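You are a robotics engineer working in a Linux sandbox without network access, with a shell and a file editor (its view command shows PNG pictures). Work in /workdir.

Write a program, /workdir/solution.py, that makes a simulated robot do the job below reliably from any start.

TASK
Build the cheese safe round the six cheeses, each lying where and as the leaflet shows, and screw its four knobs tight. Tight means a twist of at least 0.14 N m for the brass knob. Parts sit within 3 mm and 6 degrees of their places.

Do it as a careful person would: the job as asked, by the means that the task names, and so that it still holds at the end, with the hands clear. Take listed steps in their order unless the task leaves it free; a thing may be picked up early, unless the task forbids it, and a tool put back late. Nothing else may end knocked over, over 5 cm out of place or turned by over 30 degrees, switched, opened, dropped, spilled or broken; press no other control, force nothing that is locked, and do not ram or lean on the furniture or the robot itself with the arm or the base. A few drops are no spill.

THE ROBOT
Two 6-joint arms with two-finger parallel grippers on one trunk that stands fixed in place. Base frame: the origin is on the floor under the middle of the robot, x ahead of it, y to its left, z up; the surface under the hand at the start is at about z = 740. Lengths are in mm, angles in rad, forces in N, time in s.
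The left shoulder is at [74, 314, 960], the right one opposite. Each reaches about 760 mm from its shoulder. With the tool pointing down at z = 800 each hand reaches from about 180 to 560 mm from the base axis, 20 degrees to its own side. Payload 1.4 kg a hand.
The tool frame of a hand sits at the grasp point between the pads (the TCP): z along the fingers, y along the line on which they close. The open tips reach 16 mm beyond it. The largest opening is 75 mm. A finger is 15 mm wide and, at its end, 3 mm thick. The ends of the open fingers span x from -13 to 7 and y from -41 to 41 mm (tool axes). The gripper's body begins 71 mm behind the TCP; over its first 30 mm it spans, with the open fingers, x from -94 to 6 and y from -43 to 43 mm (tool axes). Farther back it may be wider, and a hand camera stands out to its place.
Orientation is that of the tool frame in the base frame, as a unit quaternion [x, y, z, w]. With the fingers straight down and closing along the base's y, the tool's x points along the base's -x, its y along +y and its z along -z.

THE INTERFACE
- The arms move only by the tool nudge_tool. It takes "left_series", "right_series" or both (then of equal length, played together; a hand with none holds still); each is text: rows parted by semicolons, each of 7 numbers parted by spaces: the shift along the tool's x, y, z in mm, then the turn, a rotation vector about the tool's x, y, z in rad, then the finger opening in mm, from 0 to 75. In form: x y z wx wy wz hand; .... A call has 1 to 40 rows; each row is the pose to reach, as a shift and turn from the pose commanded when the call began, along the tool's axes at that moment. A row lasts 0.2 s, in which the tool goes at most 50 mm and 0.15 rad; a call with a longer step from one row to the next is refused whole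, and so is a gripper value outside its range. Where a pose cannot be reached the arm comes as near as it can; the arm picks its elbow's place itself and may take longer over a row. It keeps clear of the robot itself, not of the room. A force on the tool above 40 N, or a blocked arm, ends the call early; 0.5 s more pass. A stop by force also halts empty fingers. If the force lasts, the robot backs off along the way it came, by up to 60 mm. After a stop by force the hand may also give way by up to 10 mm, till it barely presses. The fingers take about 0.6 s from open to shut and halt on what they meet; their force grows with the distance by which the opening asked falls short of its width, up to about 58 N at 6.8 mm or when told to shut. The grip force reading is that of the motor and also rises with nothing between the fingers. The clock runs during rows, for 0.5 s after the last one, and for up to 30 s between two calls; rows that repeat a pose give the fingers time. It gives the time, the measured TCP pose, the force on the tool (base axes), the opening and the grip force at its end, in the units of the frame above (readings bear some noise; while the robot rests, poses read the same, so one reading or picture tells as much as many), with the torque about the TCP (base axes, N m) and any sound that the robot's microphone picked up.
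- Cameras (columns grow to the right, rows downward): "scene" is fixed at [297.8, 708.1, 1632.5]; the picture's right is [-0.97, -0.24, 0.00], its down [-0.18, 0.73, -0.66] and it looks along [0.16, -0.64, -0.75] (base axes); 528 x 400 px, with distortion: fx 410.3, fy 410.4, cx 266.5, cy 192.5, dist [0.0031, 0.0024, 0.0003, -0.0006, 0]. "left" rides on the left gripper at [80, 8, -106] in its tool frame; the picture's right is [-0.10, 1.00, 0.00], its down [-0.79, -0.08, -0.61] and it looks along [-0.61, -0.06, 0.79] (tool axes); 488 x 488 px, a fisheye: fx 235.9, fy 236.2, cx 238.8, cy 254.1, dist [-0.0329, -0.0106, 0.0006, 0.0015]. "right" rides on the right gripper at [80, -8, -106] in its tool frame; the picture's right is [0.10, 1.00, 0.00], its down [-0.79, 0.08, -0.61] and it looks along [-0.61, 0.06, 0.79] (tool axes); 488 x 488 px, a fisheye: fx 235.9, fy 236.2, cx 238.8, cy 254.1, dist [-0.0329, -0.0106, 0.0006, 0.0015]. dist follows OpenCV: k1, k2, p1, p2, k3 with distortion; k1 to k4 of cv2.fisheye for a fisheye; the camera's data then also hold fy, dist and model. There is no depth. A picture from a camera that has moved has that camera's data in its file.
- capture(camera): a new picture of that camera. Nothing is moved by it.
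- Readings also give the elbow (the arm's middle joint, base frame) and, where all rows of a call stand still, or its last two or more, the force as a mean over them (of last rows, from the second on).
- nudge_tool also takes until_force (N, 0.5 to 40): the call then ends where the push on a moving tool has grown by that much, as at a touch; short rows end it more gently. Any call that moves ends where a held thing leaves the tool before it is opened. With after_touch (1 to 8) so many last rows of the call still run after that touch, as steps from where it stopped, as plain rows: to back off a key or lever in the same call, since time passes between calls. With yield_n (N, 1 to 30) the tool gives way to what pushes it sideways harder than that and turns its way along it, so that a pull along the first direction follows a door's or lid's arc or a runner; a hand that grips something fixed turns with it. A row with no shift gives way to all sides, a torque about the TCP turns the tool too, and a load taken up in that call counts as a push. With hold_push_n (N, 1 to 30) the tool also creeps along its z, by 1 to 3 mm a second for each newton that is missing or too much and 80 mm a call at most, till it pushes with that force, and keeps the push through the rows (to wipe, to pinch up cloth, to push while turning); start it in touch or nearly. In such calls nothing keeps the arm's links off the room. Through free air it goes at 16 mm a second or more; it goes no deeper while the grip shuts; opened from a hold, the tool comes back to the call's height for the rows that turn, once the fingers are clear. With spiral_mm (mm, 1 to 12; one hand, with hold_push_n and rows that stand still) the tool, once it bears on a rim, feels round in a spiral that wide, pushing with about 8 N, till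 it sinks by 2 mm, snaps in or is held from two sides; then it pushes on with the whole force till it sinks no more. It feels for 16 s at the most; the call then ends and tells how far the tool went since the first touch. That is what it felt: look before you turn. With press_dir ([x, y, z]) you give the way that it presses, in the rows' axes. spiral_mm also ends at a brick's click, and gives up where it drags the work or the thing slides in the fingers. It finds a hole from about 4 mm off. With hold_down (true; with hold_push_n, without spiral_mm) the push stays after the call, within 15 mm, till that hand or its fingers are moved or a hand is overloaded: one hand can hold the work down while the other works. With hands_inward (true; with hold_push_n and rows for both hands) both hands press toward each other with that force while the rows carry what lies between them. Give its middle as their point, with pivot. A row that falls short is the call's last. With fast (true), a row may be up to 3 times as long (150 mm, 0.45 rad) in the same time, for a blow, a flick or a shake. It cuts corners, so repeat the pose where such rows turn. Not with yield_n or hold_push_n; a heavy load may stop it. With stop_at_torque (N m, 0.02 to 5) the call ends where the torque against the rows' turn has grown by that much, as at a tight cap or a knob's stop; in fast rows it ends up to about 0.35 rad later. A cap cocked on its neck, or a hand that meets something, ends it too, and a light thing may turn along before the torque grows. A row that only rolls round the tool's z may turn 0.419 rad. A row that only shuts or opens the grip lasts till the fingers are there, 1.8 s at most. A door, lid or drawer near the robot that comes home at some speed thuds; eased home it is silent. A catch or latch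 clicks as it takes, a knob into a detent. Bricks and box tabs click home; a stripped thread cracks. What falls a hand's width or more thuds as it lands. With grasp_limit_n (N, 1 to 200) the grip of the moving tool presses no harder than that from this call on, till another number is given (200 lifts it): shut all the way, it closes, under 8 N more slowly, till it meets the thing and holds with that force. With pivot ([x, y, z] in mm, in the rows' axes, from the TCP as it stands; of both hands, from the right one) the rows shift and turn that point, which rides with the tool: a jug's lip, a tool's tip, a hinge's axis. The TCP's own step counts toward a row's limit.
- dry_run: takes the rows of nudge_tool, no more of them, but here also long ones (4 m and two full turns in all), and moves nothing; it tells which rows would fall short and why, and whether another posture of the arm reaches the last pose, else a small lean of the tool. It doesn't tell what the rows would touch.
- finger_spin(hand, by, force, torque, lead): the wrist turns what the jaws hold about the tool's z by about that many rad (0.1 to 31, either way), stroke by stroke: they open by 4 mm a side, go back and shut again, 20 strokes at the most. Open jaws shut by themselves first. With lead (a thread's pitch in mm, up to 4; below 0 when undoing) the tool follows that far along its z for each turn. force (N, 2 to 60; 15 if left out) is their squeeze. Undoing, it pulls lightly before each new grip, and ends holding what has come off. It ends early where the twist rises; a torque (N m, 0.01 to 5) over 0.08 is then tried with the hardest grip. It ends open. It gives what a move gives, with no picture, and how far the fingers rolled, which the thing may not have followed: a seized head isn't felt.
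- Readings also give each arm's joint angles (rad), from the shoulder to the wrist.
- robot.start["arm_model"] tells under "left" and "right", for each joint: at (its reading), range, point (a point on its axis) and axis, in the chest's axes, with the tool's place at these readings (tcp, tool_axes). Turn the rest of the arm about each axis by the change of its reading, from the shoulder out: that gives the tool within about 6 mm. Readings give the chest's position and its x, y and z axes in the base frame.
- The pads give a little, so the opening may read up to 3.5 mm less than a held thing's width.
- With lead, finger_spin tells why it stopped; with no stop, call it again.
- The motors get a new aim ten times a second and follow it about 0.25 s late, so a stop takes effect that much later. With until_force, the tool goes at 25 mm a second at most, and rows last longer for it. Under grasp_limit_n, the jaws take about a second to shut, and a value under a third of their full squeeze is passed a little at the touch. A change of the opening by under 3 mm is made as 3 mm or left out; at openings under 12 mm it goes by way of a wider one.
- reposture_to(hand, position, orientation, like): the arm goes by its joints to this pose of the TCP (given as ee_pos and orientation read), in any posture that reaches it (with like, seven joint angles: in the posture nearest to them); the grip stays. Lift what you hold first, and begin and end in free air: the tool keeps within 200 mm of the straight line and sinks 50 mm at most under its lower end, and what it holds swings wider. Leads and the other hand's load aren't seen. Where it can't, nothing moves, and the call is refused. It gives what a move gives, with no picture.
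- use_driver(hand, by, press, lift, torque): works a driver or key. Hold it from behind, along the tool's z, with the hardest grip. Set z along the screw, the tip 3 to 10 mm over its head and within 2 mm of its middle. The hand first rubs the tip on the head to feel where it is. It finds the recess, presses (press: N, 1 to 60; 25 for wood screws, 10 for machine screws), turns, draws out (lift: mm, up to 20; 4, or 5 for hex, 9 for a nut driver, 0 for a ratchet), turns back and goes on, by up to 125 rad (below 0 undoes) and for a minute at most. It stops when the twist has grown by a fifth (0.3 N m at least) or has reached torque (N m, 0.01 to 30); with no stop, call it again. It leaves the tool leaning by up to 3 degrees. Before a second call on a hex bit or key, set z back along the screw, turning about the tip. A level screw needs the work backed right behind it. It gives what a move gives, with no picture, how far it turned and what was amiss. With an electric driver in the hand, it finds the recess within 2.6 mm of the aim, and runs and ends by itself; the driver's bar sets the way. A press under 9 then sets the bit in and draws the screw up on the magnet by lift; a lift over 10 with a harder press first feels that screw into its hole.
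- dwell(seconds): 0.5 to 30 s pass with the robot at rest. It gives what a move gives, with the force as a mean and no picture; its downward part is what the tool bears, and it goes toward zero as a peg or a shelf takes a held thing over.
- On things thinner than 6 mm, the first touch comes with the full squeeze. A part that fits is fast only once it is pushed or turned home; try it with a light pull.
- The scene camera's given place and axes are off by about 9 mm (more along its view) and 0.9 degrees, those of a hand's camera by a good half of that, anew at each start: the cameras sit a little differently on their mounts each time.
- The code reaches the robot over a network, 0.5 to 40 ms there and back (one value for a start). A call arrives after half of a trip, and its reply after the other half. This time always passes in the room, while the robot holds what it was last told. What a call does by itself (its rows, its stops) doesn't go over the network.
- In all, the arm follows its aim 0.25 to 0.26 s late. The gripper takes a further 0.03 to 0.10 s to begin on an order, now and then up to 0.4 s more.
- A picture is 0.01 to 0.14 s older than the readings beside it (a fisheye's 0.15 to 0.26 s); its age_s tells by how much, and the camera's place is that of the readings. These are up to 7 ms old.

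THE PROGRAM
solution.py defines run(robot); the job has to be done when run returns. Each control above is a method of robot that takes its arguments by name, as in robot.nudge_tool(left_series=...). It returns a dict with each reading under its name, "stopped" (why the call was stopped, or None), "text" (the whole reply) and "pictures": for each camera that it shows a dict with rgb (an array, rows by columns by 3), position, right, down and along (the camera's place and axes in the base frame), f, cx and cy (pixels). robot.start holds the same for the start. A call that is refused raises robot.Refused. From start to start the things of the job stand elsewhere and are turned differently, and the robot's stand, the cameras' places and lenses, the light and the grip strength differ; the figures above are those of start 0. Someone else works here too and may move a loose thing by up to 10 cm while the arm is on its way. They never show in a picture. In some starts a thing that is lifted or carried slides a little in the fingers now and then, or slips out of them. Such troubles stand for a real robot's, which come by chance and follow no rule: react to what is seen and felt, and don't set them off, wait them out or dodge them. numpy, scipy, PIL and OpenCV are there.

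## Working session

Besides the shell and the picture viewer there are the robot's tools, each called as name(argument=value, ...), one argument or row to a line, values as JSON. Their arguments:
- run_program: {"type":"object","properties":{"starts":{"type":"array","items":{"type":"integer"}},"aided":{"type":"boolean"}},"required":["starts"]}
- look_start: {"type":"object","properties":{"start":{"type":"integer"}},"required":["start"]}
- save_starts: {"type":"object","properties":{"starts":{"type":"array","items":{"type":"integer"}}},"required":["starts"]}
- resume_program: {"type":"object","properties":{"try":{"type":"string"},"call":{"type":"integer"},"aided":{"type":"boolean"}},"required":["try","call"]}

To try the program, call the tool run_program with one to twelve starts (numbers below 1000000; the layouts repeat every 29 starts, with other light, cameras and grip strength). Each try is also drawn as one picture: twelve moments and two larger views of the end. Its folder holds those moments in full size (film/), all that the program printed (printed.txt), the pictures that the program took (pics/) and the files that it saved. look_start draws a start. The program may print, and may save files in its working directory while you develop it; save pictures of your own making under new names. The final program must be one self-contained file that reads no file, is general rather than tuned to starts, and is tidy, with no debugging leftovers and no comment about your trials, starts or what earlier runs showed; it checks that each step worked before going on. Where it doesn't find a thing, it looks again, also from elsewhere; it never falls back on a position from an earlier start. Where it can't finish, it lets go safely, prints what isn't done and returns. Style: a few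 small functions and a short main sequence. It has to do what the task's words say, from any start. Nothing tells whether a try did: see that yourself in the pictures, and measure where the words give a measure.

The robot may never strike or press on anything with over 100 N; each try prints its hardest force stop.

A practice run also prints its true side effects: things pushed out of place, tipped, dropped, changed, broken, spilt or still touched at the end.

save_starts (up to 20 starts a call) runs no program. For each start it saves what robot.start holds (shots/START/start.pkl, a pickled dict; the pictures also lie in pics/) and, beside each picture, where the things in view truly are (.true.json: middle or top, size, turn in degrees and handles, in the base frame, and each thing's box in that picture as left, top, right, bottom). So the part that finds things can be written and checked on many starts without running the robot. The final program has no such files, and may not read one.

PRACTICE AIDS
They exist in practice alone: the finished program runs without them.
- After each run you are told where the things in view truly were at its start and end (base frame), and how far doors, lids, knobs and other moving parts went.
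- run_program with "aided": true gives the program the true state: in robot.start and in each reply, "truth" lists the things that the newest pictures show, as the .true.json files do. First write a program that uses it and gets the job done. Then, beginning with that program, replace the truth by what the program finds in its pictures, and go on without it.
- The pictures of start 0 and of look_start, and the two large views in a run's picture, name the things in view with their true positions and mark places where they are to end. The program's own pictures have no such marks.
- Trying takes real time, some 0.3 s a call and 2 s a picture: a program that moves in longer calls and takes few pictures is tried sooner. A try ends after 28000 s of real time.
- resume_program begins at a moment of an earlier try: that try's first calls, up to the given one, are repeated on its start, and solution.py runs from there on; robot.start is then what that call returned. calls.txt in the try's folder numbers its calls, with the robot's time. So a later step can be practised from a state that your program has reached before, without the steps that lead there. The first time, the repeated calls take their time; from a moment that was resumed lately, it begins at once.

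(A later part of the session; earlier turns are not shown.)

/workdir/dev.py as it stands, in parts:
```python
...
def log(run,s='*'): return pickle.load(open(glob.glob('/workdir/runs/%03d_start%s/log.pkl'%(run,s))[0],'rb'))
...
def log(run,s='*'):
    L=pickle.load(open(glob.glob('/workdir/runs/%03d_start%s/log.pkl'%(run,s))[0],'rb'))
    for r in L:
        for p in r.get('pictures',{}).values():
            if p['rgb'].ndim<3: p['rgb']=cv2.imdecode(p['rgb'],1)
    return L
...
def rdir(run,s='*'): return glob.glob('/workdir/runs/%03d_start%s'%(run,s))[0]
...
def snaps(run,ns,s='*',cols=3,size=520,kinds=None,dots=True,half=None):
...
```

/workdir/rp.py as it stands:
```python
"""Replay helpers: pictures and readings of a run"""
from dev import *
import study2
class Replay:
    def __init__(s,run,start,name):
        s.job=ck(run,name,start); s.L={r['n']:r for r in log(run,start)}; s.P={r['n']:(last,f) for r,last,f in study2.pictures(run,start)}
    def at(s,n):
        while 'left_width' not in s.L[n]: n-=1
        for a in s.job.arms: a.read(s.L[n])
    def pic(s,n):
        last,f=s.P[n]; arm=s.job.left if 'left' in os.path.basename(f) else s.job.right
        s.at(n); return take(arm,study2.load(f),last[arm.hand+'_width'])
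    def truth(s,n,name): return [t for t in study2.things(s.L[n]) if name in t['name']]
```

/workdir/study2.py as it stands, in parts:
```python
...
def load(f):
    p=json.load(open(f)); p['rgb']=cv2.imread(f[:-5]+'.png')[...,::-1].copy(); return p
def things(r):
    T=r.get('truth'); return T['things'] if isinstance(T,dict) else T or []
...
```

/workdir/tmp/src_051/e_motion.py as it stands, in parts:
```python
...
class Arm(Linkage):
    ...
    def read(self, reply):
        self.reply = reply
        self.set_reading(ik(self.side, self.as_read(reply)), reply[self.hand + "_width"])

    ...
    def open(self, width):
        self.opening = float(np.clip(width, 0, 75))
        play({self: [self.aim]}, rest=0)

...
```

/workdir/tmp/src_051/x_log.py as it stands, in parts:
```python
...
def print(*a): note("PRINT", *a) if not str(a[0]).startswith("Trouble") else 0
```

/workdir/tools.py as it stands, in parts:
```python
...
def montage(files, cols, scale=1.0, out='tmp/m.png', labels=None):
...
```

View /workdir/tmp/m.png

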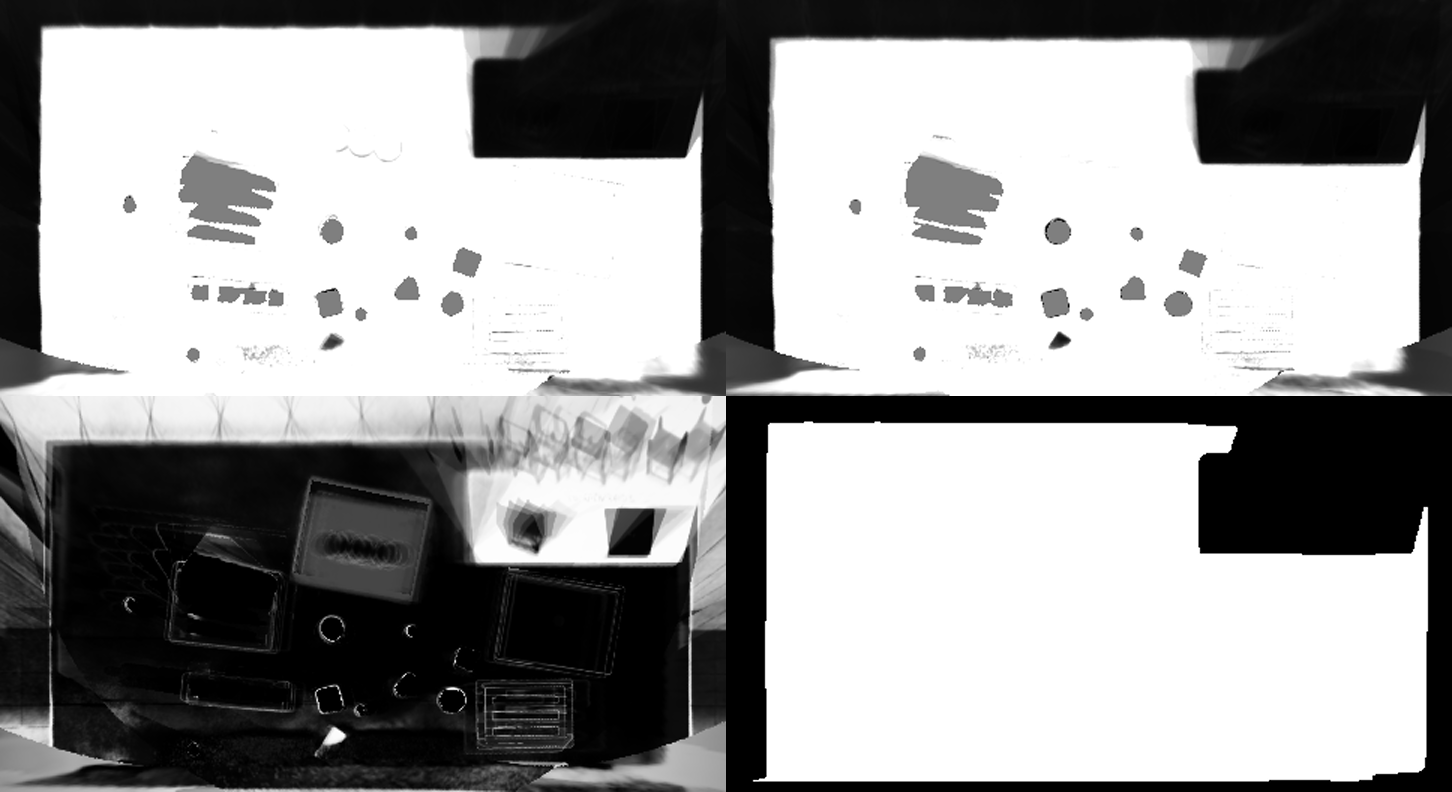

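```bash
cd /workdir && cat show.sh; grep -n "PICK knob" runs/053_start149/notes.txt | cut -c1-170; W=150 ./show.sh 53 149 745 812 | head -90
```

```text
#!/bin/bash
# show.sh run start from to
awk -v a=$3 -v b=$4 '{n=substr($0,2,4)+0} n>=a && n<=b' /workdir/runs/$(printf %03d $1)_start$2/notes.txt | grep -vE "offers|aim anew|hauled" | sed 's/finger. [0-9./]* //g' | cut -c1-${W:-150}
58:[ 105   215] PICK knob 5.17 right tilt 29.99 w 22.0 [284.8  38.9] 0.04 -> [ 489.  -592.   740.1   -0.    -0.  -150. ] 0.26 30.0
70:[ 125   256] PICK knob 5.2 right tilt 19.98 w 22.0 [276.1 -10.1] 0.02 -> [ 405.  -592.   740.1   -0.    -0.  -150. ] 0.26 20.0
628:[ 741  1239] PICK knob 1.93 right tilt 19.95 w 22.0 [ 405.  -592.5] 0.05 -> [ 460.2 -181.5  890.6    0.4    0.   -95.9] 0.42 20.26
938:[1094  1647] PICK knob 1.59 right tilt 19.94 w 22.0 [ 489.4 -592.8] 0.06 -> [ 460.5 -182.3  890.7    0.2   -0.1  -65.8] 0.35 20.23
1011:[1171  1739] PICK knob 1.73 right tilt 30.0 w 22.0 [ 445.5 -275.5] 0.0 -> [ 311.1 -167.1  890.1    0.    -0.3   54.1] 0.39 30.29
1058:[1221  1798] PICK knob 2.63 left tilt 30.0 w 22.0 [252.1 128.7] 0.0 -> [480.9  16.7 891.3  -0.1  -0.3  84.1] 0.4 30.12
1093:[1258  1850] PICK knob 3.5 left tilt -9.98 w 22.0 [220.8 263.6] 0.03 -> [ 331.6   32.1  890.7    0.4    0.1 -155.9] 0.4 -10.31
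[ 747  1252]   at grasp [ 0.6  0.1 -0.7 -0.   0.2 -0. ] lag [0.61 0.12 0.1 ]
[ 748  1253]   grip 20.7 42.1 [ 0.59  0.12 -0.5 ]
[ 751  1256]   see right 0.71: knob 0.78/31  
[ 751  1256]   in hand [-0.91 -0.11 -0.11  0.06  0.74 -0.07] lag [ 0.75 -0.07  0.57] 20.7 42.1
[ 753  1260]   see right 0.66: knob 0.72/32  
[ 753  1260]   see right 0.66: base 0.86/36 roof 0.74/149 post 0.44/39 post 0.60/17 short 0.32/26  
[ 753  1260]   over [ 0.3 -2.1 21.9  0.1  0.   0.2]
[ 755  1262]   see right 0.64: knob 0.71/29  
[ 755  1262]   see right 0.65: base 0.85/36 roof 0.72/151 post 0.43/28 post 0.57/17 short 0.29/25  
[ 757  1265]   try 0 0 [ 0.  -0.   9.2  0.1  0.1 -0.2]
[ 758  1266]      step [-0.02  0.38  1.7 ] [ 1.69 -0.46 -1.12]
[ 759  1267]      step [-0.64  0.21 -0.18] [ 2.31 -0.56 -1.23]
[ 760  1268]      step [ 0.24 -0.38 -0.7 ] [ 1.41  0.01 -2.71]
[ 761  1270]      step [ 2.01 -0.51 -0.92] [-0.38  0.08 -4.49]
[ 762  1271]      step [ 2.4  -0.34 -1.27] [-0.78 -0.11 -6.14]
[ 763  1271]   see right 0.67: knob 0.73/29  
[ 763  1271]   see right 0.63: base 0.86/35 roof 0.67/149 post 0.42/27 post 0.54/17 short 0.48/24  
[ 763  1271]    -> [-0.8  2.1  5.4  0.5  0.3 -0.2] [-0.97 -0.09 -6.12]
[ 767  1276]   try 0 0 [-0.  -0.3  8.7 -0.   0.1  0.2]
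[ 768  1277]      step [ 0.17 -0.14  2.33] [ 1.8  -0.07 -1.42]
[ 769  1278]      step [0.46 0.34 0.82] [ 1.4  -0.55 -1.94]
[ 770  1279]      step [1.56 0.23 0.35] [ 0.02 -0.68 -3.48]
[ 771  1280]      step [1.15 0.16 0.1 ] [-0.51 -0.79 -5.24]
[ 772  1280]   see right 0.63: knob 0.70/30  
[ 772  1280]   see right 0.66: base 0.87/34 roof 0.74/153 post 0.47/30 post 0.55/17 short 0.21/24  
[ 772  1280]    -> [-0.5  2.1  6.4  0.8  0.3  0.3] [-0.96 -0.51 -5.37]
[ 776  1286]   try 1.3 0.0 [-0.8  1.6  8.9  0.2  0.1 -0.1]
[ 777  1287]      step [ 0.36 -0.11  0.85] [ 1.59 -0.15 -0.42]
[ 778  1288]      step [ 0.16 -0.05  0.42] [ 1.56 -0.18 -1.99]
[ 779  1289]      step [ 0.34 -0.19 -0.16] [ 1.27 -0.05 -3.43]
[ 780  1290]      step [ 2.24  0.27 -0.28] [-0.64 -0.55 -5.32]
[ 781  1290]   see right 0.65: knob 0.71/29  
[ 781  1290]   see right 0.65: base 0.83/34 roof 0.71/150 post 0.52/33 post 0.57/17 short 0.25/24  
[ 781  1290]    -> [-0.3  3.6  5.9  0.6  0.3 -0.3] [-0.91 -0.39 -5.05]
[ 785  1295]   try 0.65 1.13 [-0.6  0.4  9.3 -0.2  0.   0.1]
[ 786  1296]      step [-0.44 -0.48  1.09] [ 1.74  1.23 -1.76]
[ 787  1298]      step [0.65 0.   0.63] [ 0.9   1.02 -3.31]
[ 788  1299]      step [1.36 0.57 0.02] [-0.22  0.41 -4.72]
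[ 789  1299]   see right 0.64: knob 0.71/29  
[ 789  1299]   see right 0.65: base 0.85/34 roof 0.71/147 post 0.51/31 post 0.58/17 short 0.33/24  
[ 789  1299]    -> [-0.6  2.9  6.1  0.3 -0.2  0.1] [-0.51  0.75 -4.52]
[ 793  1304]   try -0.65 1.13 [-1.3 -0.6  8.8  0.2  0.2 -0.2]
[ 794  1305]      step [0.09 0.29 1.17] [ 2.02  0.86 -0.07]
[ 795  1306]      step [0.88 0.38 0.97] [ 1.15  0.59 -1.88]
[ 796  1307]      step [1.47 0.38 0.5 ] [ 0.02  0.36 -3.42]
[ 797  1308]      step [ 1.34  0.76 -0.05] [-0.77 -0.25 -4.91]
[ 798  1308]   see right 0.63: knob 0.70/30  
[ 798  1308]   see right 0.71: base 0.88/33 roof 0.74/139 post 0.52/30 post 0.56/17  
[ 798  1308]    -> [-3.   1.8  5.9  1.4  0.7 -0. ] [-1.38 -0.35 -4.73]
[ 802  1313]   try -1.3 0.0 [ 0.2 -1.4  9.  -0.3  0.1  0.1]
[ 803  1314]      step [-0.84  0.04  1.26] [ 1.79  0.34 -1.55]
[ 804  1316]      step [-0.16 -0.15  0.54] [ 1.6   0.51 -2.84]
[ 805  1317]      step [0.63 0.71 0.03] [ 0.89 -0.28 -4.35]
[ 806  1318]      step [2.13 1.   0.03] [-0.62 -0.58 -6.36]
[ 807  1318]   see right 0.61: knob 0.67/29  
[ 807  1318]   see right 0.65: base 0.85/34 roof 0.71/148 post 0.48/31 post 0.54/17 short 0.41/24  
[ 807  1318]    -> [-1.8  0.4  5.7  0.1  0.4  0.2] [-0.97 -0.37 -6.12]
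[ 811  1323]   try -0.65 -1.13 [ 0.6 -0.3  9.1  0.1  0.1 -0.2]
[ 812  1324]      step [ 0.17 -0.59  1.93] [ 1.89  0.16 -1.23]
```

```bash
cd /workdir && W=110 ./show.sh 53 149 812 1290 | grep -E "try|->|home|left at|in hand|PICK|over" | awk '{$1="";print}' | paste - - | cut -c1-170 | sed -n '1,60p' | sed 's/  */ /g'; python - <<'E'
import sys; sys.path.insert(0,'/workdir')
from dev import *
import os
ns=sorted(int(f[:4]) for f in os.listdir(rdir(53,149)+'/snaps'))
print([n for n in ns if 715<n<765], [n for n in ns if 1090<n<1175])
E
```

```text
 816 1328] -> [-0.4 2.2 6.3 0.7 0.3 -0.1] [-1.37 -1. -5.47]	 819 1332] try 0.65 -1.13 [ 1.1 0.8 9.4 0. 0.1 -0.2]
 824 1336] -> [-0.5 3.5 6.2 0.7 0.3 -0.1] [-0.88 -0.77 -5.41]	 828 1341] try 2.6 0.0 [-1.1 2.9 8.2 0.2 -0. 0.4]
 833 1346] -> [-0.2 5. 6.1 0.3 0.1 0.2] [-1.33 -0.78 -5.78]	 837 1351] try 2.1 1.53 [-1.2 1.7 9.5 -0.2 -0.1 0. ]
 842 1355] -> [-2.1 5.2 5.7 -0.7 -0.1 -0.2] [-1.65 -0.53 -5.5 ]	 846 1361] try 0.8 2.47 [-2.8 0.3 8.7 -0.2 0. -0. ]
 851 1365] -> [-4.4 4.5 6. 0.5 0.4 0.1] [-1.71 -0.87 -4.88]	 855 1370] try -0.8 2.47 [-2.7 -0.8 8.5 0.2 0.1 -0.2]
 860 1375] -> [-3.7 2. 5.7 0.7 0.5 -0.4] [-1.99 -1.1 -4.43]	 864 1380] try -2.1 1.53 [-1. -2.7 8. 0.1 -0.2 -0.2]
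 869 1384] -> [-2.3 1.6 5.7 0.7 0.1 -0.3] [-2.1 -1. -5.59]	 873 1390] try -2.6 0.0 [ 0.1 -2.8 10.2 -0.2 -0.2 0. ]
 878 1394] -> [-2.5 1.4 6.1 0.9 0.4 0.2] [-3.98 -1.31 -5.43]	 882 1399] try -2.1 -1.53 [ 1.6 -1.4 10. -0.1 0.1 0.2]
 887 1404] -> [0.4 1.9 6.4 1.2 0.5 0.1] [-3.56 -2.22 -4.92]	 891 1409] try -0.8 -2.47 [ 2.2 0.2 9.8 0.1 0. -0. ]
 895 1412] -> [0.9 1.9 6. 0.6 0.3 0.1] [-1.82 -1.28 -3.46]	 899 1417] try 0.8 -2.47 [ 2.3 0.8 8.6 0.1 -0.1 -0.1]
 903 1421] -> [0.4 4.7 6.6 0.9 0. 0.2] [-0.66 -1.29 -3.39]	 907 1426] try 2.1 -1.53 [1.6 1.9 8.3 0.1 0. 0.2]
 911 1429] -> [0.5 5.9 6.1 1. 0.4 0.1] [-0.89 -1.68 -3.29]	 916 1434] over [-1.7 -0.3 22.1 0.3 -0.2 0.5]
 921 1440] try 0 0 [ 0.2 0.3 9.1 -0.1 0.3 0. ]	 926 1445] -> [-1.1 3.5 5.7 0.6 0.7 -0. ] [-2.56 -1.31 -4.82]
 930 1450] try 0 0 [ 0.2 -0.6 8.6 0.2 -0.2 -0.1]	 934 1453] -> [-0.5 4.2 6.5 1. -0. -0.1] [-1.8 -1.62 -3.26]
 938 1458] try 1.3 0.0 [-0.6 0.6 9.8 -0. 0.1 0. ]	 943 1463] -> [-2.6 3.8 5.9 0.6 0.4 0.1] [-1.1 -1.13 -4.45]
 947 1468] try 0.65 1.13 [-1.6 1.1 9.4 0.1 0.1 0.1]	 952 1472] -> [-1.8 4.4 6.2 1.2 0.3 0. ] [-1.42 -1.56 -4.63]
 956 1478] try -0.65 1.13 [-0.8 -1. 9.4 0.1 -0.2 0.1]	 961 1482] -> [-1.5 2.6 5.8 1. 0.2 -0.1] [-2.13 -2.06 -5.14]
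 965 1487] try -1.3 0.0 [ 0. -1.6 8.7 -0.1 0.2 -0. ]	 969 1491] -> [-2.4 2.6 6.2 0.9 0.5 0.2] [-0.88 -1.57 -3.88]
 973 1496] try -0.65 -1.13 [ 1.1 0. 9.3 -0.2 0. -0.1]	 977 1499] -> [-0.2 1.3 5.8 0.3 0.3 -0.1] [-0.95 -1.78 -3.34]
 981 1504] try 0.65 -1.13 [ 0.9 1.5 9.2 0.1 -0.1 0.2]	 986 1509] -> [-0.3 5.4 6.2 1.1 0.2 0.4] [-2.69 -2.14 -5.65]
 990 1514] try 2.6 0.0 [ 0. 2.1 8.7 -0.2 -0.1 0. ]	 994 1517] -> [-1. 6.7 6.1 0.6 0.3 0.1] [-2.12 -2.14 -3.98]
 998 1523] try 2.1 1.53 [-1.8 1.8 8.5 -0. 0.1 -0.1]	 1526] -> [-2.6 5.5 6. 0.3 0.2 0.1] [-1.84 -1.59 -3.46]
 1531] try 0.8 2.47 [-3. 1. 8.8 0. 0.3 -0. ]	 1536] -> [-4.5 4.2 6.1 1.1 0.7 0.1] [-1.51 -2.05 -4.61]
 1541] try -0.8 2.47 [-2.8 0.1 10.4 0.2 -0. 0.1]	 1545] -> [-3.5 2.9 5.9 0.8 0.1 0.2] [-2.52 -2.09 -4.67]
 1550] try -2.1 1.53 [-0.6 -2.8 8.2 0.2 0.2 -0.1]	 1554] -> [-2.9 0.8 6.3 0.7 0.2 0.1] [-0.86 -2.26 -3.29]
 1559] try -2.6 0.0 [ 0.3 -2.3 8.6 0.4 0. 0.2]	 1564] -> [-1.9 0.8 5.8 1.4 0.6 0.4] [-1.81 -2.03 -4.36]
 1569] try -2.1 -1.53 [ 2.1 -2.1 9.2 -0.1 0. -0.2]	 1573] -> [-0.2 3.7 6.1 1.7 0.6 0.1] [-4.37 -2.4 -5.36]
 1578] try -0.8 -2.47 [ 2.3 -0.4 9.7 -0.1 -0.2 0.2]	 1583] -> [1. 2.5 5.6 0.7 0.3 0.4] [-3.55 -1.67 -5.52]
 1588] try 0.8 -2.47 [ 2.5 0.6 9.1 -0. -0. -0. ]	 1593] -> [0.7 7. 5.8 0.9 0.5 0. ] [-2.9 -2. -5.29]
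 1598] try 2.1 -1.53 [ 1.7 2.5 9.3 -0. 0.1 0. ]	 1601] -> [0.7 7.8 6.3 0.9 0.1 0.2] [-2.11 -1.82 -3.91]
 1616] over [-0.2 0.2 2.7 0.1 0.1 -0.1]	 1620] left at [-0.7 -0.7 0. -0. -0. 0.2]
 1647] PICK knob 1.59 right tilt 19.94 w 22.0 [ 489.4 -592.8] 0.06 -> [ 460.5 -182.3 890.7 0.2 -0.	 1663] in hand [ 0.02 -0.01 -0.14 0.02 1.06 -0.02] lag [ 0.82 -1.3 0.08
 1667] over [-2. 2.4 22.7 -0.1 0.2 -0.5]	 1673] try 0 0 [ 0.1 0.2 9.2 -0. 0.1 -0.1]
 1678] -> [ 0.6 1.8 6.6 0.8 -0. -0.2] [-1.65 -1.85 -4.94]	 1683] try 0 0 [-0. 0.4 9.2 0. -0.1 0.2]
 1686] -> [ 1.2 1. 6.5 0.5 -0.2 0.2] [-0.64 -1.39 -4.49]	 1691] try 1.3 0.0 [ 0.4 1.5 9.5 0.1 -0.1 -0.1]
 1696] -> [ 1.1 3. 6.2 0.9 -0.2 0.2] [-0.86 -1.22 -5.74]	 1701] try 0.65 1.13 [-0.1 2.2 9. 0. -0. -0.1]
 1706] -> [ 0.1 3.1 6.3 0.6 -0.1 -0.1] [-1.38 -1.56 -5.89]	 1711] try -0.65 1.13 [-0.9 0.3 8.6 0.1 0. -0.1]
 1715] -> [-1.2 2. 6.1 0.6 -0.2 0. ] [-0.9 -1.54 -5.83]	 1719] try -1.3 0.0 [-0.6 -1.2 8.8 -0.1 0.1 0.2]
 1724] -> [-1. 1.3 6.4 0.8 -0.1 0.4] [-1.47 -1.37 -6.07]	 1729] try -0.65 -1.13 [ 0.6 -0.6 9.7 0.2 -0.2 -0.1]
 1734] -> [ 0. -1.9 0.5 -0.4 -0.2 -0. ] [ 1.9 -0.52 -1.56]	 1735] home [-0.4 0.4 0.3 -0.7 -0.2 -0.2] [ 1.61 -1.95 -3.41]
 1739] left at [ 0. 0.4 0.2 -0.9 0.4 0. ]	 1739] PICK knob 1.73 right tilt 30.0 w 22.0 [ 445.5 -275.5] 0.0 -> [ 311.1 -167.1 890.1 0. -0.3
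 1752] in hand [-0.69 -0.1 -0.31 0.05 0.7 -0.05] lag [ 1.32 -1.14 -0.61] 20.7 40.7	 1756] over [-1.9 0.3 24.7 0.2 0.4 -0.3]
 1762] try 0 0 [ 0.6 -0.5 9.2 -0.1 -0.2 0.1]	 1765] -> [ 3.5 -1.3 7. -0.4 -0.3 0.2] [-1.95 -2.17 -4.84]
 1770] try 0 0 [-0.1 0.1 9.2 0. 0. -0. ]	 1774] -> [ 0.4 -1.6 6.7 -0.2 0.1 0.2] [-0.82 -2. -4.2 ]
 1779] try 1.3 0.0 [-0.2 -0.6 9. 0.1 0.3 -0.3]	 1782] -> [ 2.2 -2.1 7. -0.4 -0.2 -0.3] [-0.94 -0.8 -4.61]
 1788] try 0.65 1.13 [ 1.4 0.6 9.3 -0. -0. 0.2]	 1792] -> [-0.8 0.4 1.9 0.3 1. 0.1] [ 1.89 0.18 -1.97]
 1794] home [ 1.6 -1.3 0.8 0.5 1.3 0. ] [ 1.18 -0.27 -3.09]	 1798] left at [ 0.6 -1. 0.6 0.4 0.6 -0. ]
 1798] PICK knob 2.63 left tilt 30.0 w 22.0 [252.1 128.7] 0.0 -> [480.9 16.7 891.3 -0.1 -0.3 84.1] 0	 1816] in hand [-1.07 -0.04 -0.28 -0.05 -0.17 0.11] lag [0.19 0.09 1.
 1821] over [ 0.9 -0.1 22. 0.5 0.1 -0.9]	 1827] try 0 0 [-0. -0.3 9.3 -0. 0.2 0.1]
 1832] -> [-2.4 -2.2 4.7 -0.8 0.9 0.1] [-1.83 0.88 -1.6 ]	 1837] try 0 0 [ 0. 0.9 8.9 0.1 -0.1 -0.1]
 1842] -> [-0.2 0. 0.1 0.2 -0.1 -0.2] [ 0.78 -0.36 0.03]	 1845] home [ 0. -2.3 -0.3 0.2 -0. -0.5] [-0.44 -0.11 -3.74]
 1850] left at [ 0.6 -1.7 -0.1 1.2 -0.4 0. ]	 1850] PICK knob 3.5 left tilt -9.98 w 22.0 [220.8 263.6] 0.03 -> [ 331.6 32.1 890.7 0.4 0.1 -1
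 1861] in hand [ 0.66 -0.1 -0.2 -0.41 0.65 0.05] lag [-2.27 -0.46 1.27] 20.9 42.0	 1868] over [-1.3 -0.9 21.4 -0.2 -0.2 0.1]
 1874] try 0 0 [-0.4 0.6 9.8 -0. 0.1 0.1]	 1880] -> [ 0.2 -0.2 0.8 0.1 0. -0.1] [-0.5 -0.32 -0.18]
 1883] home [-1.5 0.9 -0.8 0.3 0.4 -0.4] [-2.02 -0.95 -3.12]	 1888] left at [-1. 0.5 -0.4 0.5 1. -0. ]
[719, 721, 724, 733, 738, 741, 743, 751, 753, 755, 763] [1094, 1096, 1102, 1104, 1106, 1114, 1122, 1131, 1140, 1149, 1157, 1166, 1168, 1171, 1173]
```

```bash
cd /workdir && export OMP_NUM_THREADS=1 && cat > tmp/t1.py <<'E'
import sys; sys.path.insert(0,'/workdir')
from rp import *
snaps(53,[753,755,763,878,1106,1166],149,cols=3,size=480,kinds=['knob'],half=45)
L={r['n']:r for r in log(53,149)}
import study2
for n in (753,755,763,772,869,878,887,1106,1114,1157,1166,1168):
    print(n,[(t['name'][:9],t['centre']) for t in study2.things(L[n]) if ('knob' in t['name'] or 'post' in t['name']) and np.hypot(t['centre'][0]-461,t['centre'][1]+181)<20])
E
python tmp/t1.py; grep -n '"knob"' src/b_shapes.py | cut -c1-200; grep -n "STUD" src/b_shapes.py | cut -c1-200; cat tmp/pk2.py
```

```text
753 [('grooved p', [462.0, -182.0, 822.0])]
755 [('grooved p', [462.0, -182.0, 822.0])]
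763 [('grooved p', [463.0, -182.0, 823.0])]
772 [('grooved p', [462.0, -182.0, 823.0])]
869 [('grooved p', [464.0, -181.0, 823.0])]
878 [('grooved p', [464.0, -181.0, 823.0])]
887 [('grooved p', [464.0, -181.0, 823.0])]
1106 [('grooved p', [462.0, -181.0, 823.0])]
1114 [('grooved p', [463.0, -181.0, 823.0])]
1157 [('grooved p', [463.0, -181.0, 823.0])]
1166 [('grooved p', [462.0, -181.0, 823.0])]
1168 [('grooved p', [462.0, -181.0, 823.0])]
189:    "shelf": shelf_shape(), "roof": roof_shape(), "knob": knob_shape(),
196:SMALL = CHEESES + ("knob",)
101:POST_HEIGHT, TENON, STUD, PANEL_HEIGHT, ROOF_THICK = 110, 15, 22, 108, 10
115:                    prism("brass", disc(2.9, n=10), POST_HEIGHT, POST_HEIGHT + STUD)], 3.5)
import re,sys,glob,numpy as np
from collections import defaultdict
vec=lambda s:[np.array(x.split(),float) for x in re.findall(r'\[([-\d. e]+)\]',s)]
D={'post':None}
rows=[]
for run in sys.argv[1:]:
  for f in sorted(glob.glob('runs/%03d_start*/notes.txt'%int(run))):
    N=open(f).read().split('\n'); kind=None; steps=[]
    for i,l in enumerate(N):
        b=l[12:]
        if 'PICK' in b: kind=b.split()[1]
        if b.strip().startswith('try'): steps=[]; n=l[1:5]
        if b.strip().startswith('step'): steps.append(vec(b))
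        if b.strip().startswith('->'):
            nxt=next((x[12:].strip() for x in N[i+1:] if x[12:].strip().startswith(('try','home','trouble','TROUBLE'))),'')
            ok=nxt.startswith('home')
            rows.append((kind,ok,f[5:-10],n,np.array(steps)))
for k in ('post','knob','short','long','roof'):
    for ok in (True,False):
        R=[r for r in rows if r[0]==k and r[1]==ok]
        m=np.array([np.linalg.norm(r[4][:,0,:2],axis=1).max() for r in R])
        m2=np.array([np.linalg.norm(r[4][r[4][:,0,2]>-2.5][:,0,:2],axis=1).max(initial=0) for r in R])
        if len(R): print(k,ok,len(R),'max lateral',np.percentile(m,[50,90,99,100]).round(1),'above -2.5',np.percentile(m2,[50,90,99,100]).round(1))
for r in rows:
    if r[0] in('knob',) and not r[1]: print(r[0],r[2],r[3],' '.join('%.1f/%.1f/%.1f'%(np.linalg.norm(s[0,:2]),s[0,2],s[1,2]) for s in r[4]))
```

View /workdir/tmp/m.png

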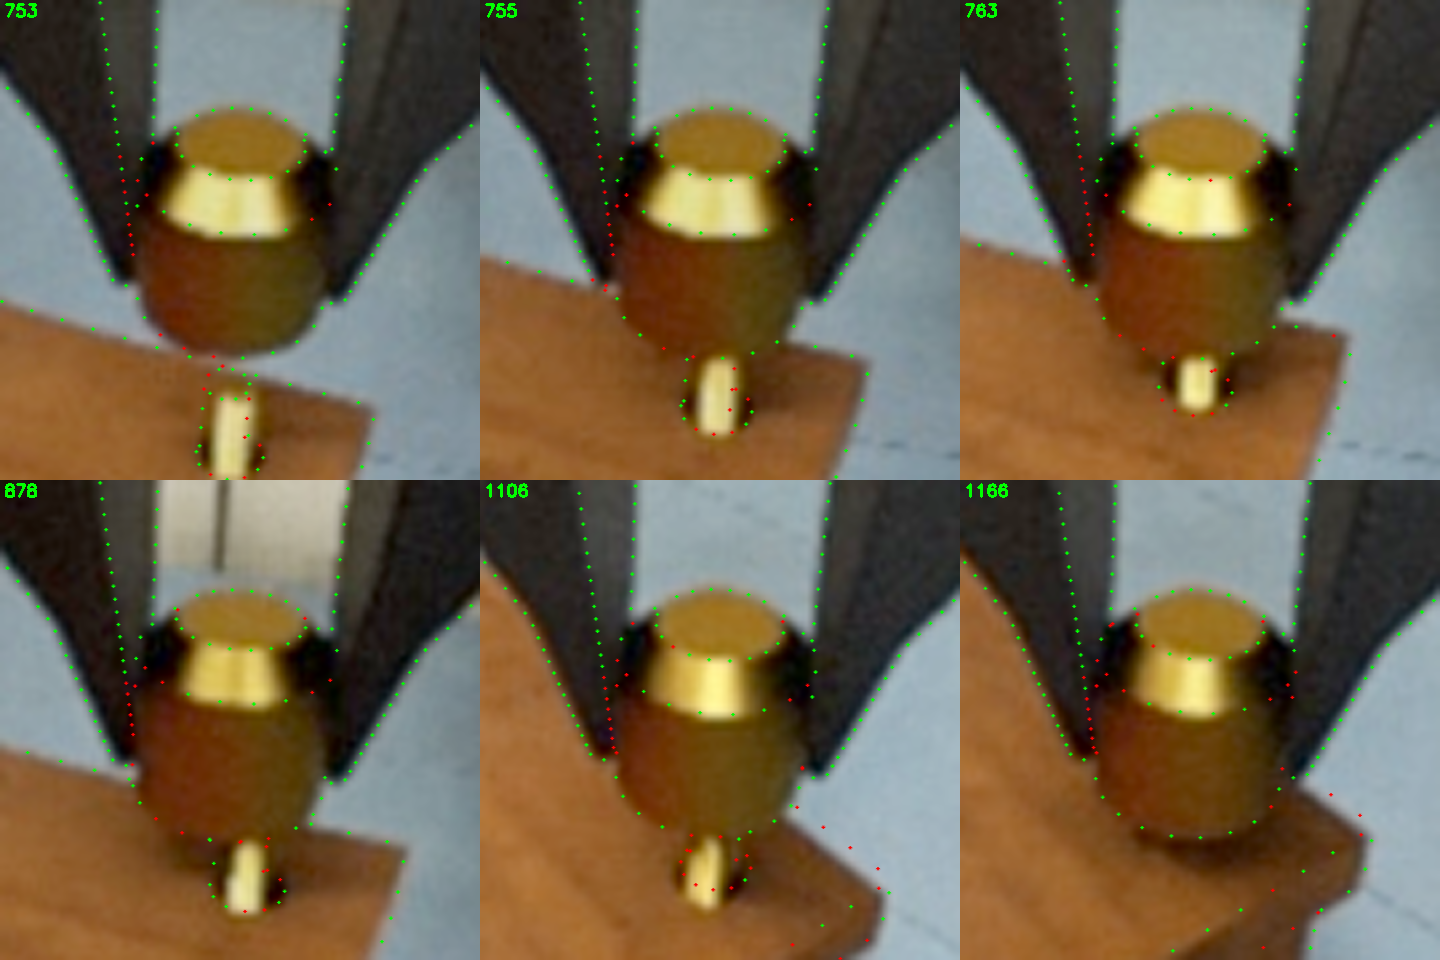

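```bash
cd /workdir && export OMP_NUM_THREADS=1 && cat > tmp/pk3.py <<'E'
import re,sys,glob,numpy as np,pickle
from scipy.spatial.transform import Rotation
np.set_printoptions(precision=2,suppress=True,linewidth=170)
vec=lambda s:[np.array(x.split(),float) for x in re.findall(r'\[([-\d. e]+)\]',s)]
R2=lambda a:np.array([[np.cos(a),-np.sin(a)],[np.sin(a),np.cos(a)]])
ins=[]
for run in sys.argv[1:]:
  for f in sorted(glob.glob('runs/%03d_start*/notes.txt'%int(run))):
    N=open(f).read().split('\n'); kind=None
    try: L={r['n']:r for r in pickle.load(open(f[:-9]+'log.pkl','rb'))}
    except Exception: continue
    for i,l in enumerate(N):
        b=l[12:].strip()
        if b.startswith('PICK'):
            kind=b.split()[1]; hand=b.split()[3]; tilt=float(b.split()[-1]); gy=vec(b)[1][5]*np.pi/180; tries=[]
        if kind!='knob': continue
        if b.startswith('try'):
            n=int(l[1:5])
            while hand+'_orientation' not in L[n]: n-=1
            M=Rotation.from_quat(L[n][hand+'_orientation']).as_matrix(); az=np.arctan2(-M[1,0],-M[0,0])  # direction camera -> knob
            p=np.array(L[n][hand+'_ee_pos'][:2])-(74,314 if hand=='left' else -314); rad=np.arctan2(p[1],p[0])
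            probe=np.array(b.split()[1:3],float); steps=[]
        if b.startswith('step'): steps.append(vec(b))
        if b.startswith('->'):
            S=np.array(steps); k=np.argmax(S[:,0,2]<1.2) if (S[:,0,2]<1.2).any() else -1
            tries.append((R2(-az)@(probe+S[k,0,:2]), R2(gy-az)@vec(b)[0][:2], vec(b)[0][2]))
        if b.startswith('home') or "won't go" in b and b.startswith('TROUBLE'):
            ins.append((f[5:-10],n,hand,tilt,(az-rad+np.pi)%(2*np.pi)-np.pi,b.startswith('home'),tries)); kind=None
for lo,hi in ((-40,-5),(-5,5),(5,15),(15,25),(25,35),(35,70)):
    I=[x for x in ins if lo<=x[3]<hi]
    if not I: continue
    F=np.array([x[6][-1][1] for x in I if x[5]])
    print(lo,hi,len(I),'tries',sorted(len(x[6]) for x in I)[::-1][:14],'first %.2f'%np.mean([len(x[6])==1 for x in I]),'final uv mean',F.mean(0),'sd',F.std(0))
for x in ins:
    if len(x[6])>3: print(x[0],x[1],x[2][0],round(x[3]),round(x[4]*57.3),x[5],' '.join('%.1f,%.1f'%tuple(t[0]) for t in x[6][-9:]),'=>',x[6][-1][1],'z1',x[6][0][2])
pickle.dump(ins,open('tmp/ins.pkl','wb'))
E
python tmp/pk3.py 44 48 50 51 53
```

```text
Traceback (most recent call last):
  File "/workdir/tmp/pk3.py", line 25, in <module>
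    S=np.array(steps); k=np.argmax(S[:,0,2]<1.2) if (S[:,0,2]<1.2).any() else -1
                                                     ~^^^^^^^
IndexError: too many indices for array: array is 1-dimensional, but 3 were indexed
```

```bash
cd /workdir && export OMP_NUM_THREADS=1 && sed -i 's/S=np.array(steps); k/S=np.array(steps or [[np.zeros(3)]*2]); k/' tmp/pk3.py && python tmp/pk3.py 44 48 50 51 53
```

```text
-40 -5 4 tries [2, 2, 2, 1] first 0.25 final uv mean [-0.05  0.13] sd [0.5  0.72]
-5 5 1 tries [1] first 1.00 final uv mean [0. 0.] sd [0. 0.]
5 15 7 tries [7, 4, 3, 2, 1, 1, 1] first 0.43 final uv mean [-0.86  0.21] sd [0.98 0.38]
15 25 83 tries [36, 36, 16, 8, 7, 6, 6, 3, 3, 3, 2, 2, 2, 2] first 0.69 final uv mean [-0.46 -0.05] sd [0.77 0.41]
25 35 51 tries [13, 7, 4, 4, 3, 2, 2, 2, 2, 2, 2, 2, 2, 1] first 0.75 final uv mean [-0.61 -0.01] sd [0.78 0.59]
35 70 13 tries [6, 2, 2, 2, 1, 1, 1, 1, 1, 1, 1, 1, 1] first 0.69 final uv mean [-0.4  -0.01] sd [0.71 0.49]
044_start1 778 l 20 -64 True 0.0,0.0 0.0,0.0 -0.6,1.1 -1.3,0.0 -0.7,-1.1 0.6,-1.1 => [ 0.66 -0.65] z1 2.3
044_start4 800 r 20 -4 True 0.2,-1.3 2.5,-0.8 2.5,0.8 1.6,2.1 0.0,2.6 -1.5,2.1 -2.5,0.8 -2.5,-0.8 -1.5,-2.1 => [ 1.2  -0.95] z1 5.1
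048_start13 1114 l 10 -31 True -1.3,-0.6 -0.4,-0.1 0.3,1.6 -1.0,-0.2 => [-2.67  0.5 ] z1 6.4
048_start18 870 r 30 -6 True 0.2,-0.1 -0.3,-0.9 1.4,-1.0 1.6,1.0 0.7,1.6 0.3,0.9 -0.7,-0.9 => [-2.03 -0.68] z1 5.7
048_start18 990 l 20 82 True -0.1,-0.3 0.4,0.2 1.0,-1.1 1.1,0.3 0.1,1.7 -0.6,0.1 => [-2.23  0.21] z1 7.7
048_start22 835 r 40 56 True 2.8,-1.0 0.8,-1.1 0.4,-1.8 1.8,-0.5 0.6,1.3 -0.3,0.5 => [-2.02  0.57] z1 7.6
048_start5 882 l 20 -19 True 2.4,1.0 3.0,0.8 1.9,1.5 0.4,1.3 0.4,1.2 -0.6,-1.2 2.6,-0.5 1.5,-0.3 => [0.53 0.1 ] z1 5.6
051_start132 814 r 10 51 True 0.3,0.3 0.0,-0.3 0.0,-1.3 1.5,-0.3 0.9,1.2 -0.2,0.9 -1.2,0.4 => [-2.05 -0.23] z1 6.6
051_start144 775 r 30 1 True 0.4,1.4 -0.2,0.5 1.2,-1.1 0.6,1.7 => [-0.  -0.1] z1 5.2
053_start149 1068 r 20 -5 False 3.3,0.4 1.7,1.9 -0.2,3.0 -1.5,1.8 -2.6,0.8 -2.4,-0.4 -1.9,-2.4 0.9,-3.2 1.2,-2.1 => [ 7.06 -3.39] z1 5.4
053_start149 1161 r 20 26 True -0.0,-0.4 0.5,-0.6 1.2,-0.8 1.2,0.4 -0.1,1.4 -0.3,0.2 -1.8,-0.1 => [-1.77  0.68] z1 6.6
053_start149 1211 r 30 12 True -0.1,0.8 0.8,-0.4 1.2,-1.2 1.0,0.4 => [-0.85  0.27] z1 7.0
053_start152 1215 l 20 20 False 1.6,2.7 -1.3,3.0 -1.7,2.2 -2.8,0.2 -1.9,-2.2 -0.7,-1.9 0.5,-3.0 2.0,-1.0 2.1,-0.1 => [ 1.9 -0.3] z1 6.6
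053_start158 1259 l 30 79 True 0.8,0.6 -1.2,1.0 -1.5,-0.7 -0.1,-1.2 1.2,-1.8 3.0,-0.7 2.6,0.4 1.0,2.2 -0.9,2.8 => [-0.35  2.38] z1 8.2
```

```bash
cd /workdir && export OMP_NUM_THREADS=1 && grep -n "PICK knob" runs/053_start152/notes.txt | cut -c1-150;  W=140 ./show.sh 53 152 855 905 | head -42; ls runs/053_start152/snaps | awk -F. '$1>855 && $1<1000 {printf "%d ",$1}'
```

```text
46:[  83   179] PICK knob 4.61 left tilt 20.01 w 22.0 [340.  -22.1] 0.04 -> [531.  395.  740.1   0.    0.   90. ] 0.26 20.0
59:[ 105   220] PICK knob 4.71 left tilt 20.02 w 22.0 [319.7  94.1] 0.03 -> [468.  437.  740.1   0.    0.  120. ] 0.26 20.0
410:[ 572  1022] PICK knob 4.59 left tilt 19.98 w 22.0 [536.6 301.1] 0.02 -> [342.  143.  740.1  -0.   -0.  -90. ] 0.26 20.0
583:[ 766  1300] PICK knob 2.41 right tilt 30.01 w 22.0 [341.2 142.9] 0.05 -> [ 507.8 -112.2  890.4   -0.1   -0.   -89.6] 0.27 29.93
609:[ 792  1337] PICK knob 2.19 left tilt 29.95 w 22.0 [532.5 395.1] 0.05 -> [506.9  37.7 890.3  -0.    0.1  60.4] 0.26 29.98
635:[ 821  1375] PICK knob 2.07 left tilt 19.96 w 22.0 [469.1 437.9] 0.04 -> [ 307.8 -113.5  890.5   -0.     0.1   30.4] 0.26 20.04
670:[ 859  1424] PICK knob 1.47 left tilt 19.98 w 22.0 [421.2 370.6] 0.03 -> [306.9  36.4 890.4  -0.1  -0.  -89.6] 0.26 19.99
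1012:[1245  1877] PICK knob 1.94 left tilt 20.0 w 22.0 [509.8 333.3] 0.0 -> [306.5  36.6 890.1  -0.1  -0.1 -59.6] 0.29 20.09
[ 856  1421]   see left 0.40: knob 0.44/34  
[ 856  1421]   see left 0.78: base 0.90/37 roof 0.78/127 knob 0.78/39 post 0.66/22  
[ 856  1421]   home [-0.1 -1.4 -0.1 -0.3  0.3 -0. ] [-1.34 -1.58 -3.26]
[ 859  1424]   see left 0.61: knob 0.65/40 base 0.90/39 roof 0.83/129 knob 0.74/39 post 0.69/22  
[ 859  1424]   left at [ 0.5 -0.4  0.5 -0.4 -0.8 -0. ]
[ 859  1424] CHECKPOINT knob859
[ 859  1424] PICK knob 1.47 left tilt 19.98 w 22.0 [421.2 370.6] 0.03 -> [306.9  36.4 890.4  -0.1  -0.  -89.6] 0.26 19.99
[ 861  1432]   see left 0.79: knob 0.85/40  
[ 861  1432]   moved [-0.9  0.6  0.2 -0.   0.1 -0.7]
[ 865  1437]   at grasp [ 0.4  0.7 -0.4 -0.1  0.1 -0.1] lag [-3.26 -1.55 -0.29]
[ 866  1439]   grip 20.8 35.8 [-2.27 -1.26  0.  ]
[ 869  1442]   see left 0.69: knob 0.76/31  
[ 869  1442]   in hand [-0.59 -0.05 -0.13 -0.12  0.96  0.12] lag [-1.61 -1.38  0.75] 20.8 35.7
[ 871  1447]   see left 0.63: knob 0.69/32  
[ 871  1447]   see left 0.76: base 0.82/184 roof 0.72/223 knob 0.76/23 post 0.81/61 knob 0.68/39 post 0.82/63 knob 0.67/24 post 0.75/87 shor
[ 871  1447]   over [-2.7  2.5 21.2 -0.2  0.   0.8]
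[ 873  1449]   see left 0.60: knob 0.66/30  
[ 873  1449]   see left 0.76: base 0.84/181 roof 0.73/230 knob 0.74/32 post 0.80/62 knob 0.70/39 post 0.79/64 knob 0.69/26 post 0.70/76 shor
[ 876  1453]   try 0 0 [ 0.3  0.5  8.3  0.1  0.  -0.1]
[ 877  1454]      step [-0.47  0.43  1.34] [-1.28 -1.6   0.65]
[ 878  1455]      step [-0.47  0.13  0.94] [-1.   -1.56 -0.95]
[ 879  1456]      step [ 0.22 -0.28  0.55] [-1.42 -1.24 -2.56]
[ 880  1457]      step [ 0.42 -0.28  0.25] [-1.75 -1.08 -4.27]
[ 881  1458]      step [ 2.29 -0.88 -0.41] [-3.64 -0.5  -5.62]
[ 882  1458]   see left 0.57: knob 0.63/30  
[ 882  1458]   see left 0.71: base 0.80/184 roof 0.58/235 knob 0.74/40 post 0.79/64 knob 0.68/40 post 0.81/64 knob 0.61/30 post 0.77/74 shor
[ 882  1458]    -> [ 2.2  1.9  6.6  0.9 -0.7 -0.5] [-3.47 -0.63 -5.96]
[ 886  1464]   try 0 0 [-0.4 -0.7  8.4 -0.  -0.1 -0.2]
[ 887  1465]      step [-0.43  0.15  1.2 ] [-0.84 -2.17  0.01]
[ 888  1466]      step [0.47 0.16 0.6 ] [-1.48 -2.27 -1.4 ]
[ 889  1467]      step [ 0.68 -0.31  0.2 ] [-1.96 -1.87 -3.02]
[ 890  1468]      step [ 1.89 -1.1  -0.38] [-3.15 -1.07 -4.46]
[ 891  1469]      step [ 1.4  -1.58 -0.49] [-2.65 -0.58 -6.37]
[ 892  1469]   see left 0.60: knob 0.66/31  
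[ 892  1469]   see left 0.72: base 0.83/184 roof 0.60/231 knob 0.75/39 post 0.78/63 knob 0.67/40 post 0.81/65 knob 0.65/26 post 0.75/74 shor
[ 892  1469]    -> [ 1.5  1.9  6.2  0.9 -0.7 -0. ] [-2.13 -0.69 -6.44]
[ 896  1474]   try 1.3 0.0 [-0.9  1.5  8.5 -0.   0.1 -0. ]
[ 897  1476]      step [ 0.7  -0.44  1.2 ] [-1.79 -2.27  0.04]
[ 898  1477]      step [ 1.09 -0.02  0.7 ] [-2.6  -2.42 -1.49]
[ 899  1478]      step [ 1.29 -0.62  0.3 ] [-3.46 -1.8  -3.09]
[ 900  1479]      step [ 1.18 -1.51  0.  ] [-3.35 -0.9  -4.82]
[ 901  1479]   see left 0.59: knob 0.65/31  
856 859 861 869 871 873 882 892 901 911 921 931 940 948 957 967 977 986 994 
```

```bash
cd /workdir && export OMP_NUM_THREADS=1 && cat > tmp/t1.py <<'E'
import sys; sys.path.insert(0,'/workdir')
from rp import *
snaps(53,[869,871,873,882,931,1257],152,cols=3,size=480,kinds=['finger+','finger-'],half=90)
import os
ims=[]
for n in [869,871,873,882,931,1257]:
    j,rows=pickle.load(open(rdir(53,152)+'/snaps/%04d.pkl'%n,'rb')); im=(255*(cv2.imdecode(j,1)/255.)**.7).astype(np.uint8)
    uv=[r[1] for r in rows if r[0]=='knob'][0]; c=((uv.min(0)+uv.max(0))/2).astype(int)-(0,6); r=36; size=480; k=size/(2*r)
    im=cv2.resize(im[c[1]-r:c[1]+r,c[0]-r:c[0]+r],(size,size),interpolation=cv2.INTER_CUBIC)
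    for kind,uv,w in rows:
        for p,ww in zip(uv,w): cv2.circle(im,tuple((((p-c+r+.5)*k-.5)*16).astype(int)),24,(0,255,0) if ww>.5 else (0,0,255),-1,cv2.LINE_AA,4)
    ims.append(im[::-1,::-1].copy())
montage(ims,3,labels=[869,871,873,882,931,1257])
E
python tmp/t1.py; grep -n "def knob_shape" -A10 src/b_shapes.py; W=140 ./show.sh 53 152 1250 1319 | grep -E "try|->|home|in hand|over"
```

```text
140:def knob_shape():
141-    return Shape([drum("brass", 11, 22, 0.5), Solid("hole", (0.1, disc(3.3, n=10)), at=pose(R=DOWN))], 3)
142-
143-
144-def square_shape():
145-    face, side = rounded(20, 3.5), rounded(23, 6.5)
146-    return Shape([Solid("orange", (0, face), (3, side), (21.3, side), (24.3, face))], 3)
147-
148-
149-def pyramid_shape():
150-    foot = rounded(23.1, 6.1)
[1255  1895]   in hand [-0.47  0.07 -0.03  0.34  0.31 -0.07] lag [-1.81 -2.95  1.84] 20.8 40.4
[1257  1899]   over [-5.6  2.1 20.5  0.3  0.2  0.5]
[1262  1905]   try 0 0 [ 0.9 -0.6  9.1 -0.   0.  -0.1]
[1269  1912]    -> [ 1.3 -0.9  6.5  0.4 -0.8 -0.1] [-2.25 -3.55 -6.31]
[1273  1917]   try 0 0 [ 0.6  0.1  9.1 -0.3 -0.2 -0.2]
[1279  1923]    -> [ 0.1 -0.4  6.1 -0.2 -0.9 -0. ] [-0.83 -3.47 -6.05]
[1283  1928]   try 1.3 0.0 [ 1.4  2.   8.9 -0.1 -0.  -0. ]
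[1288  1933]    -> [ 0.4  0.4 -0.2 -0.3  0.6  0.2] [-0.15 -4.19  0.22]
[1291  1936]   home [ 1.9  1.3 -0.1 -0.1  0.3  0.2] [-0.   -3.64 -3.96]
```

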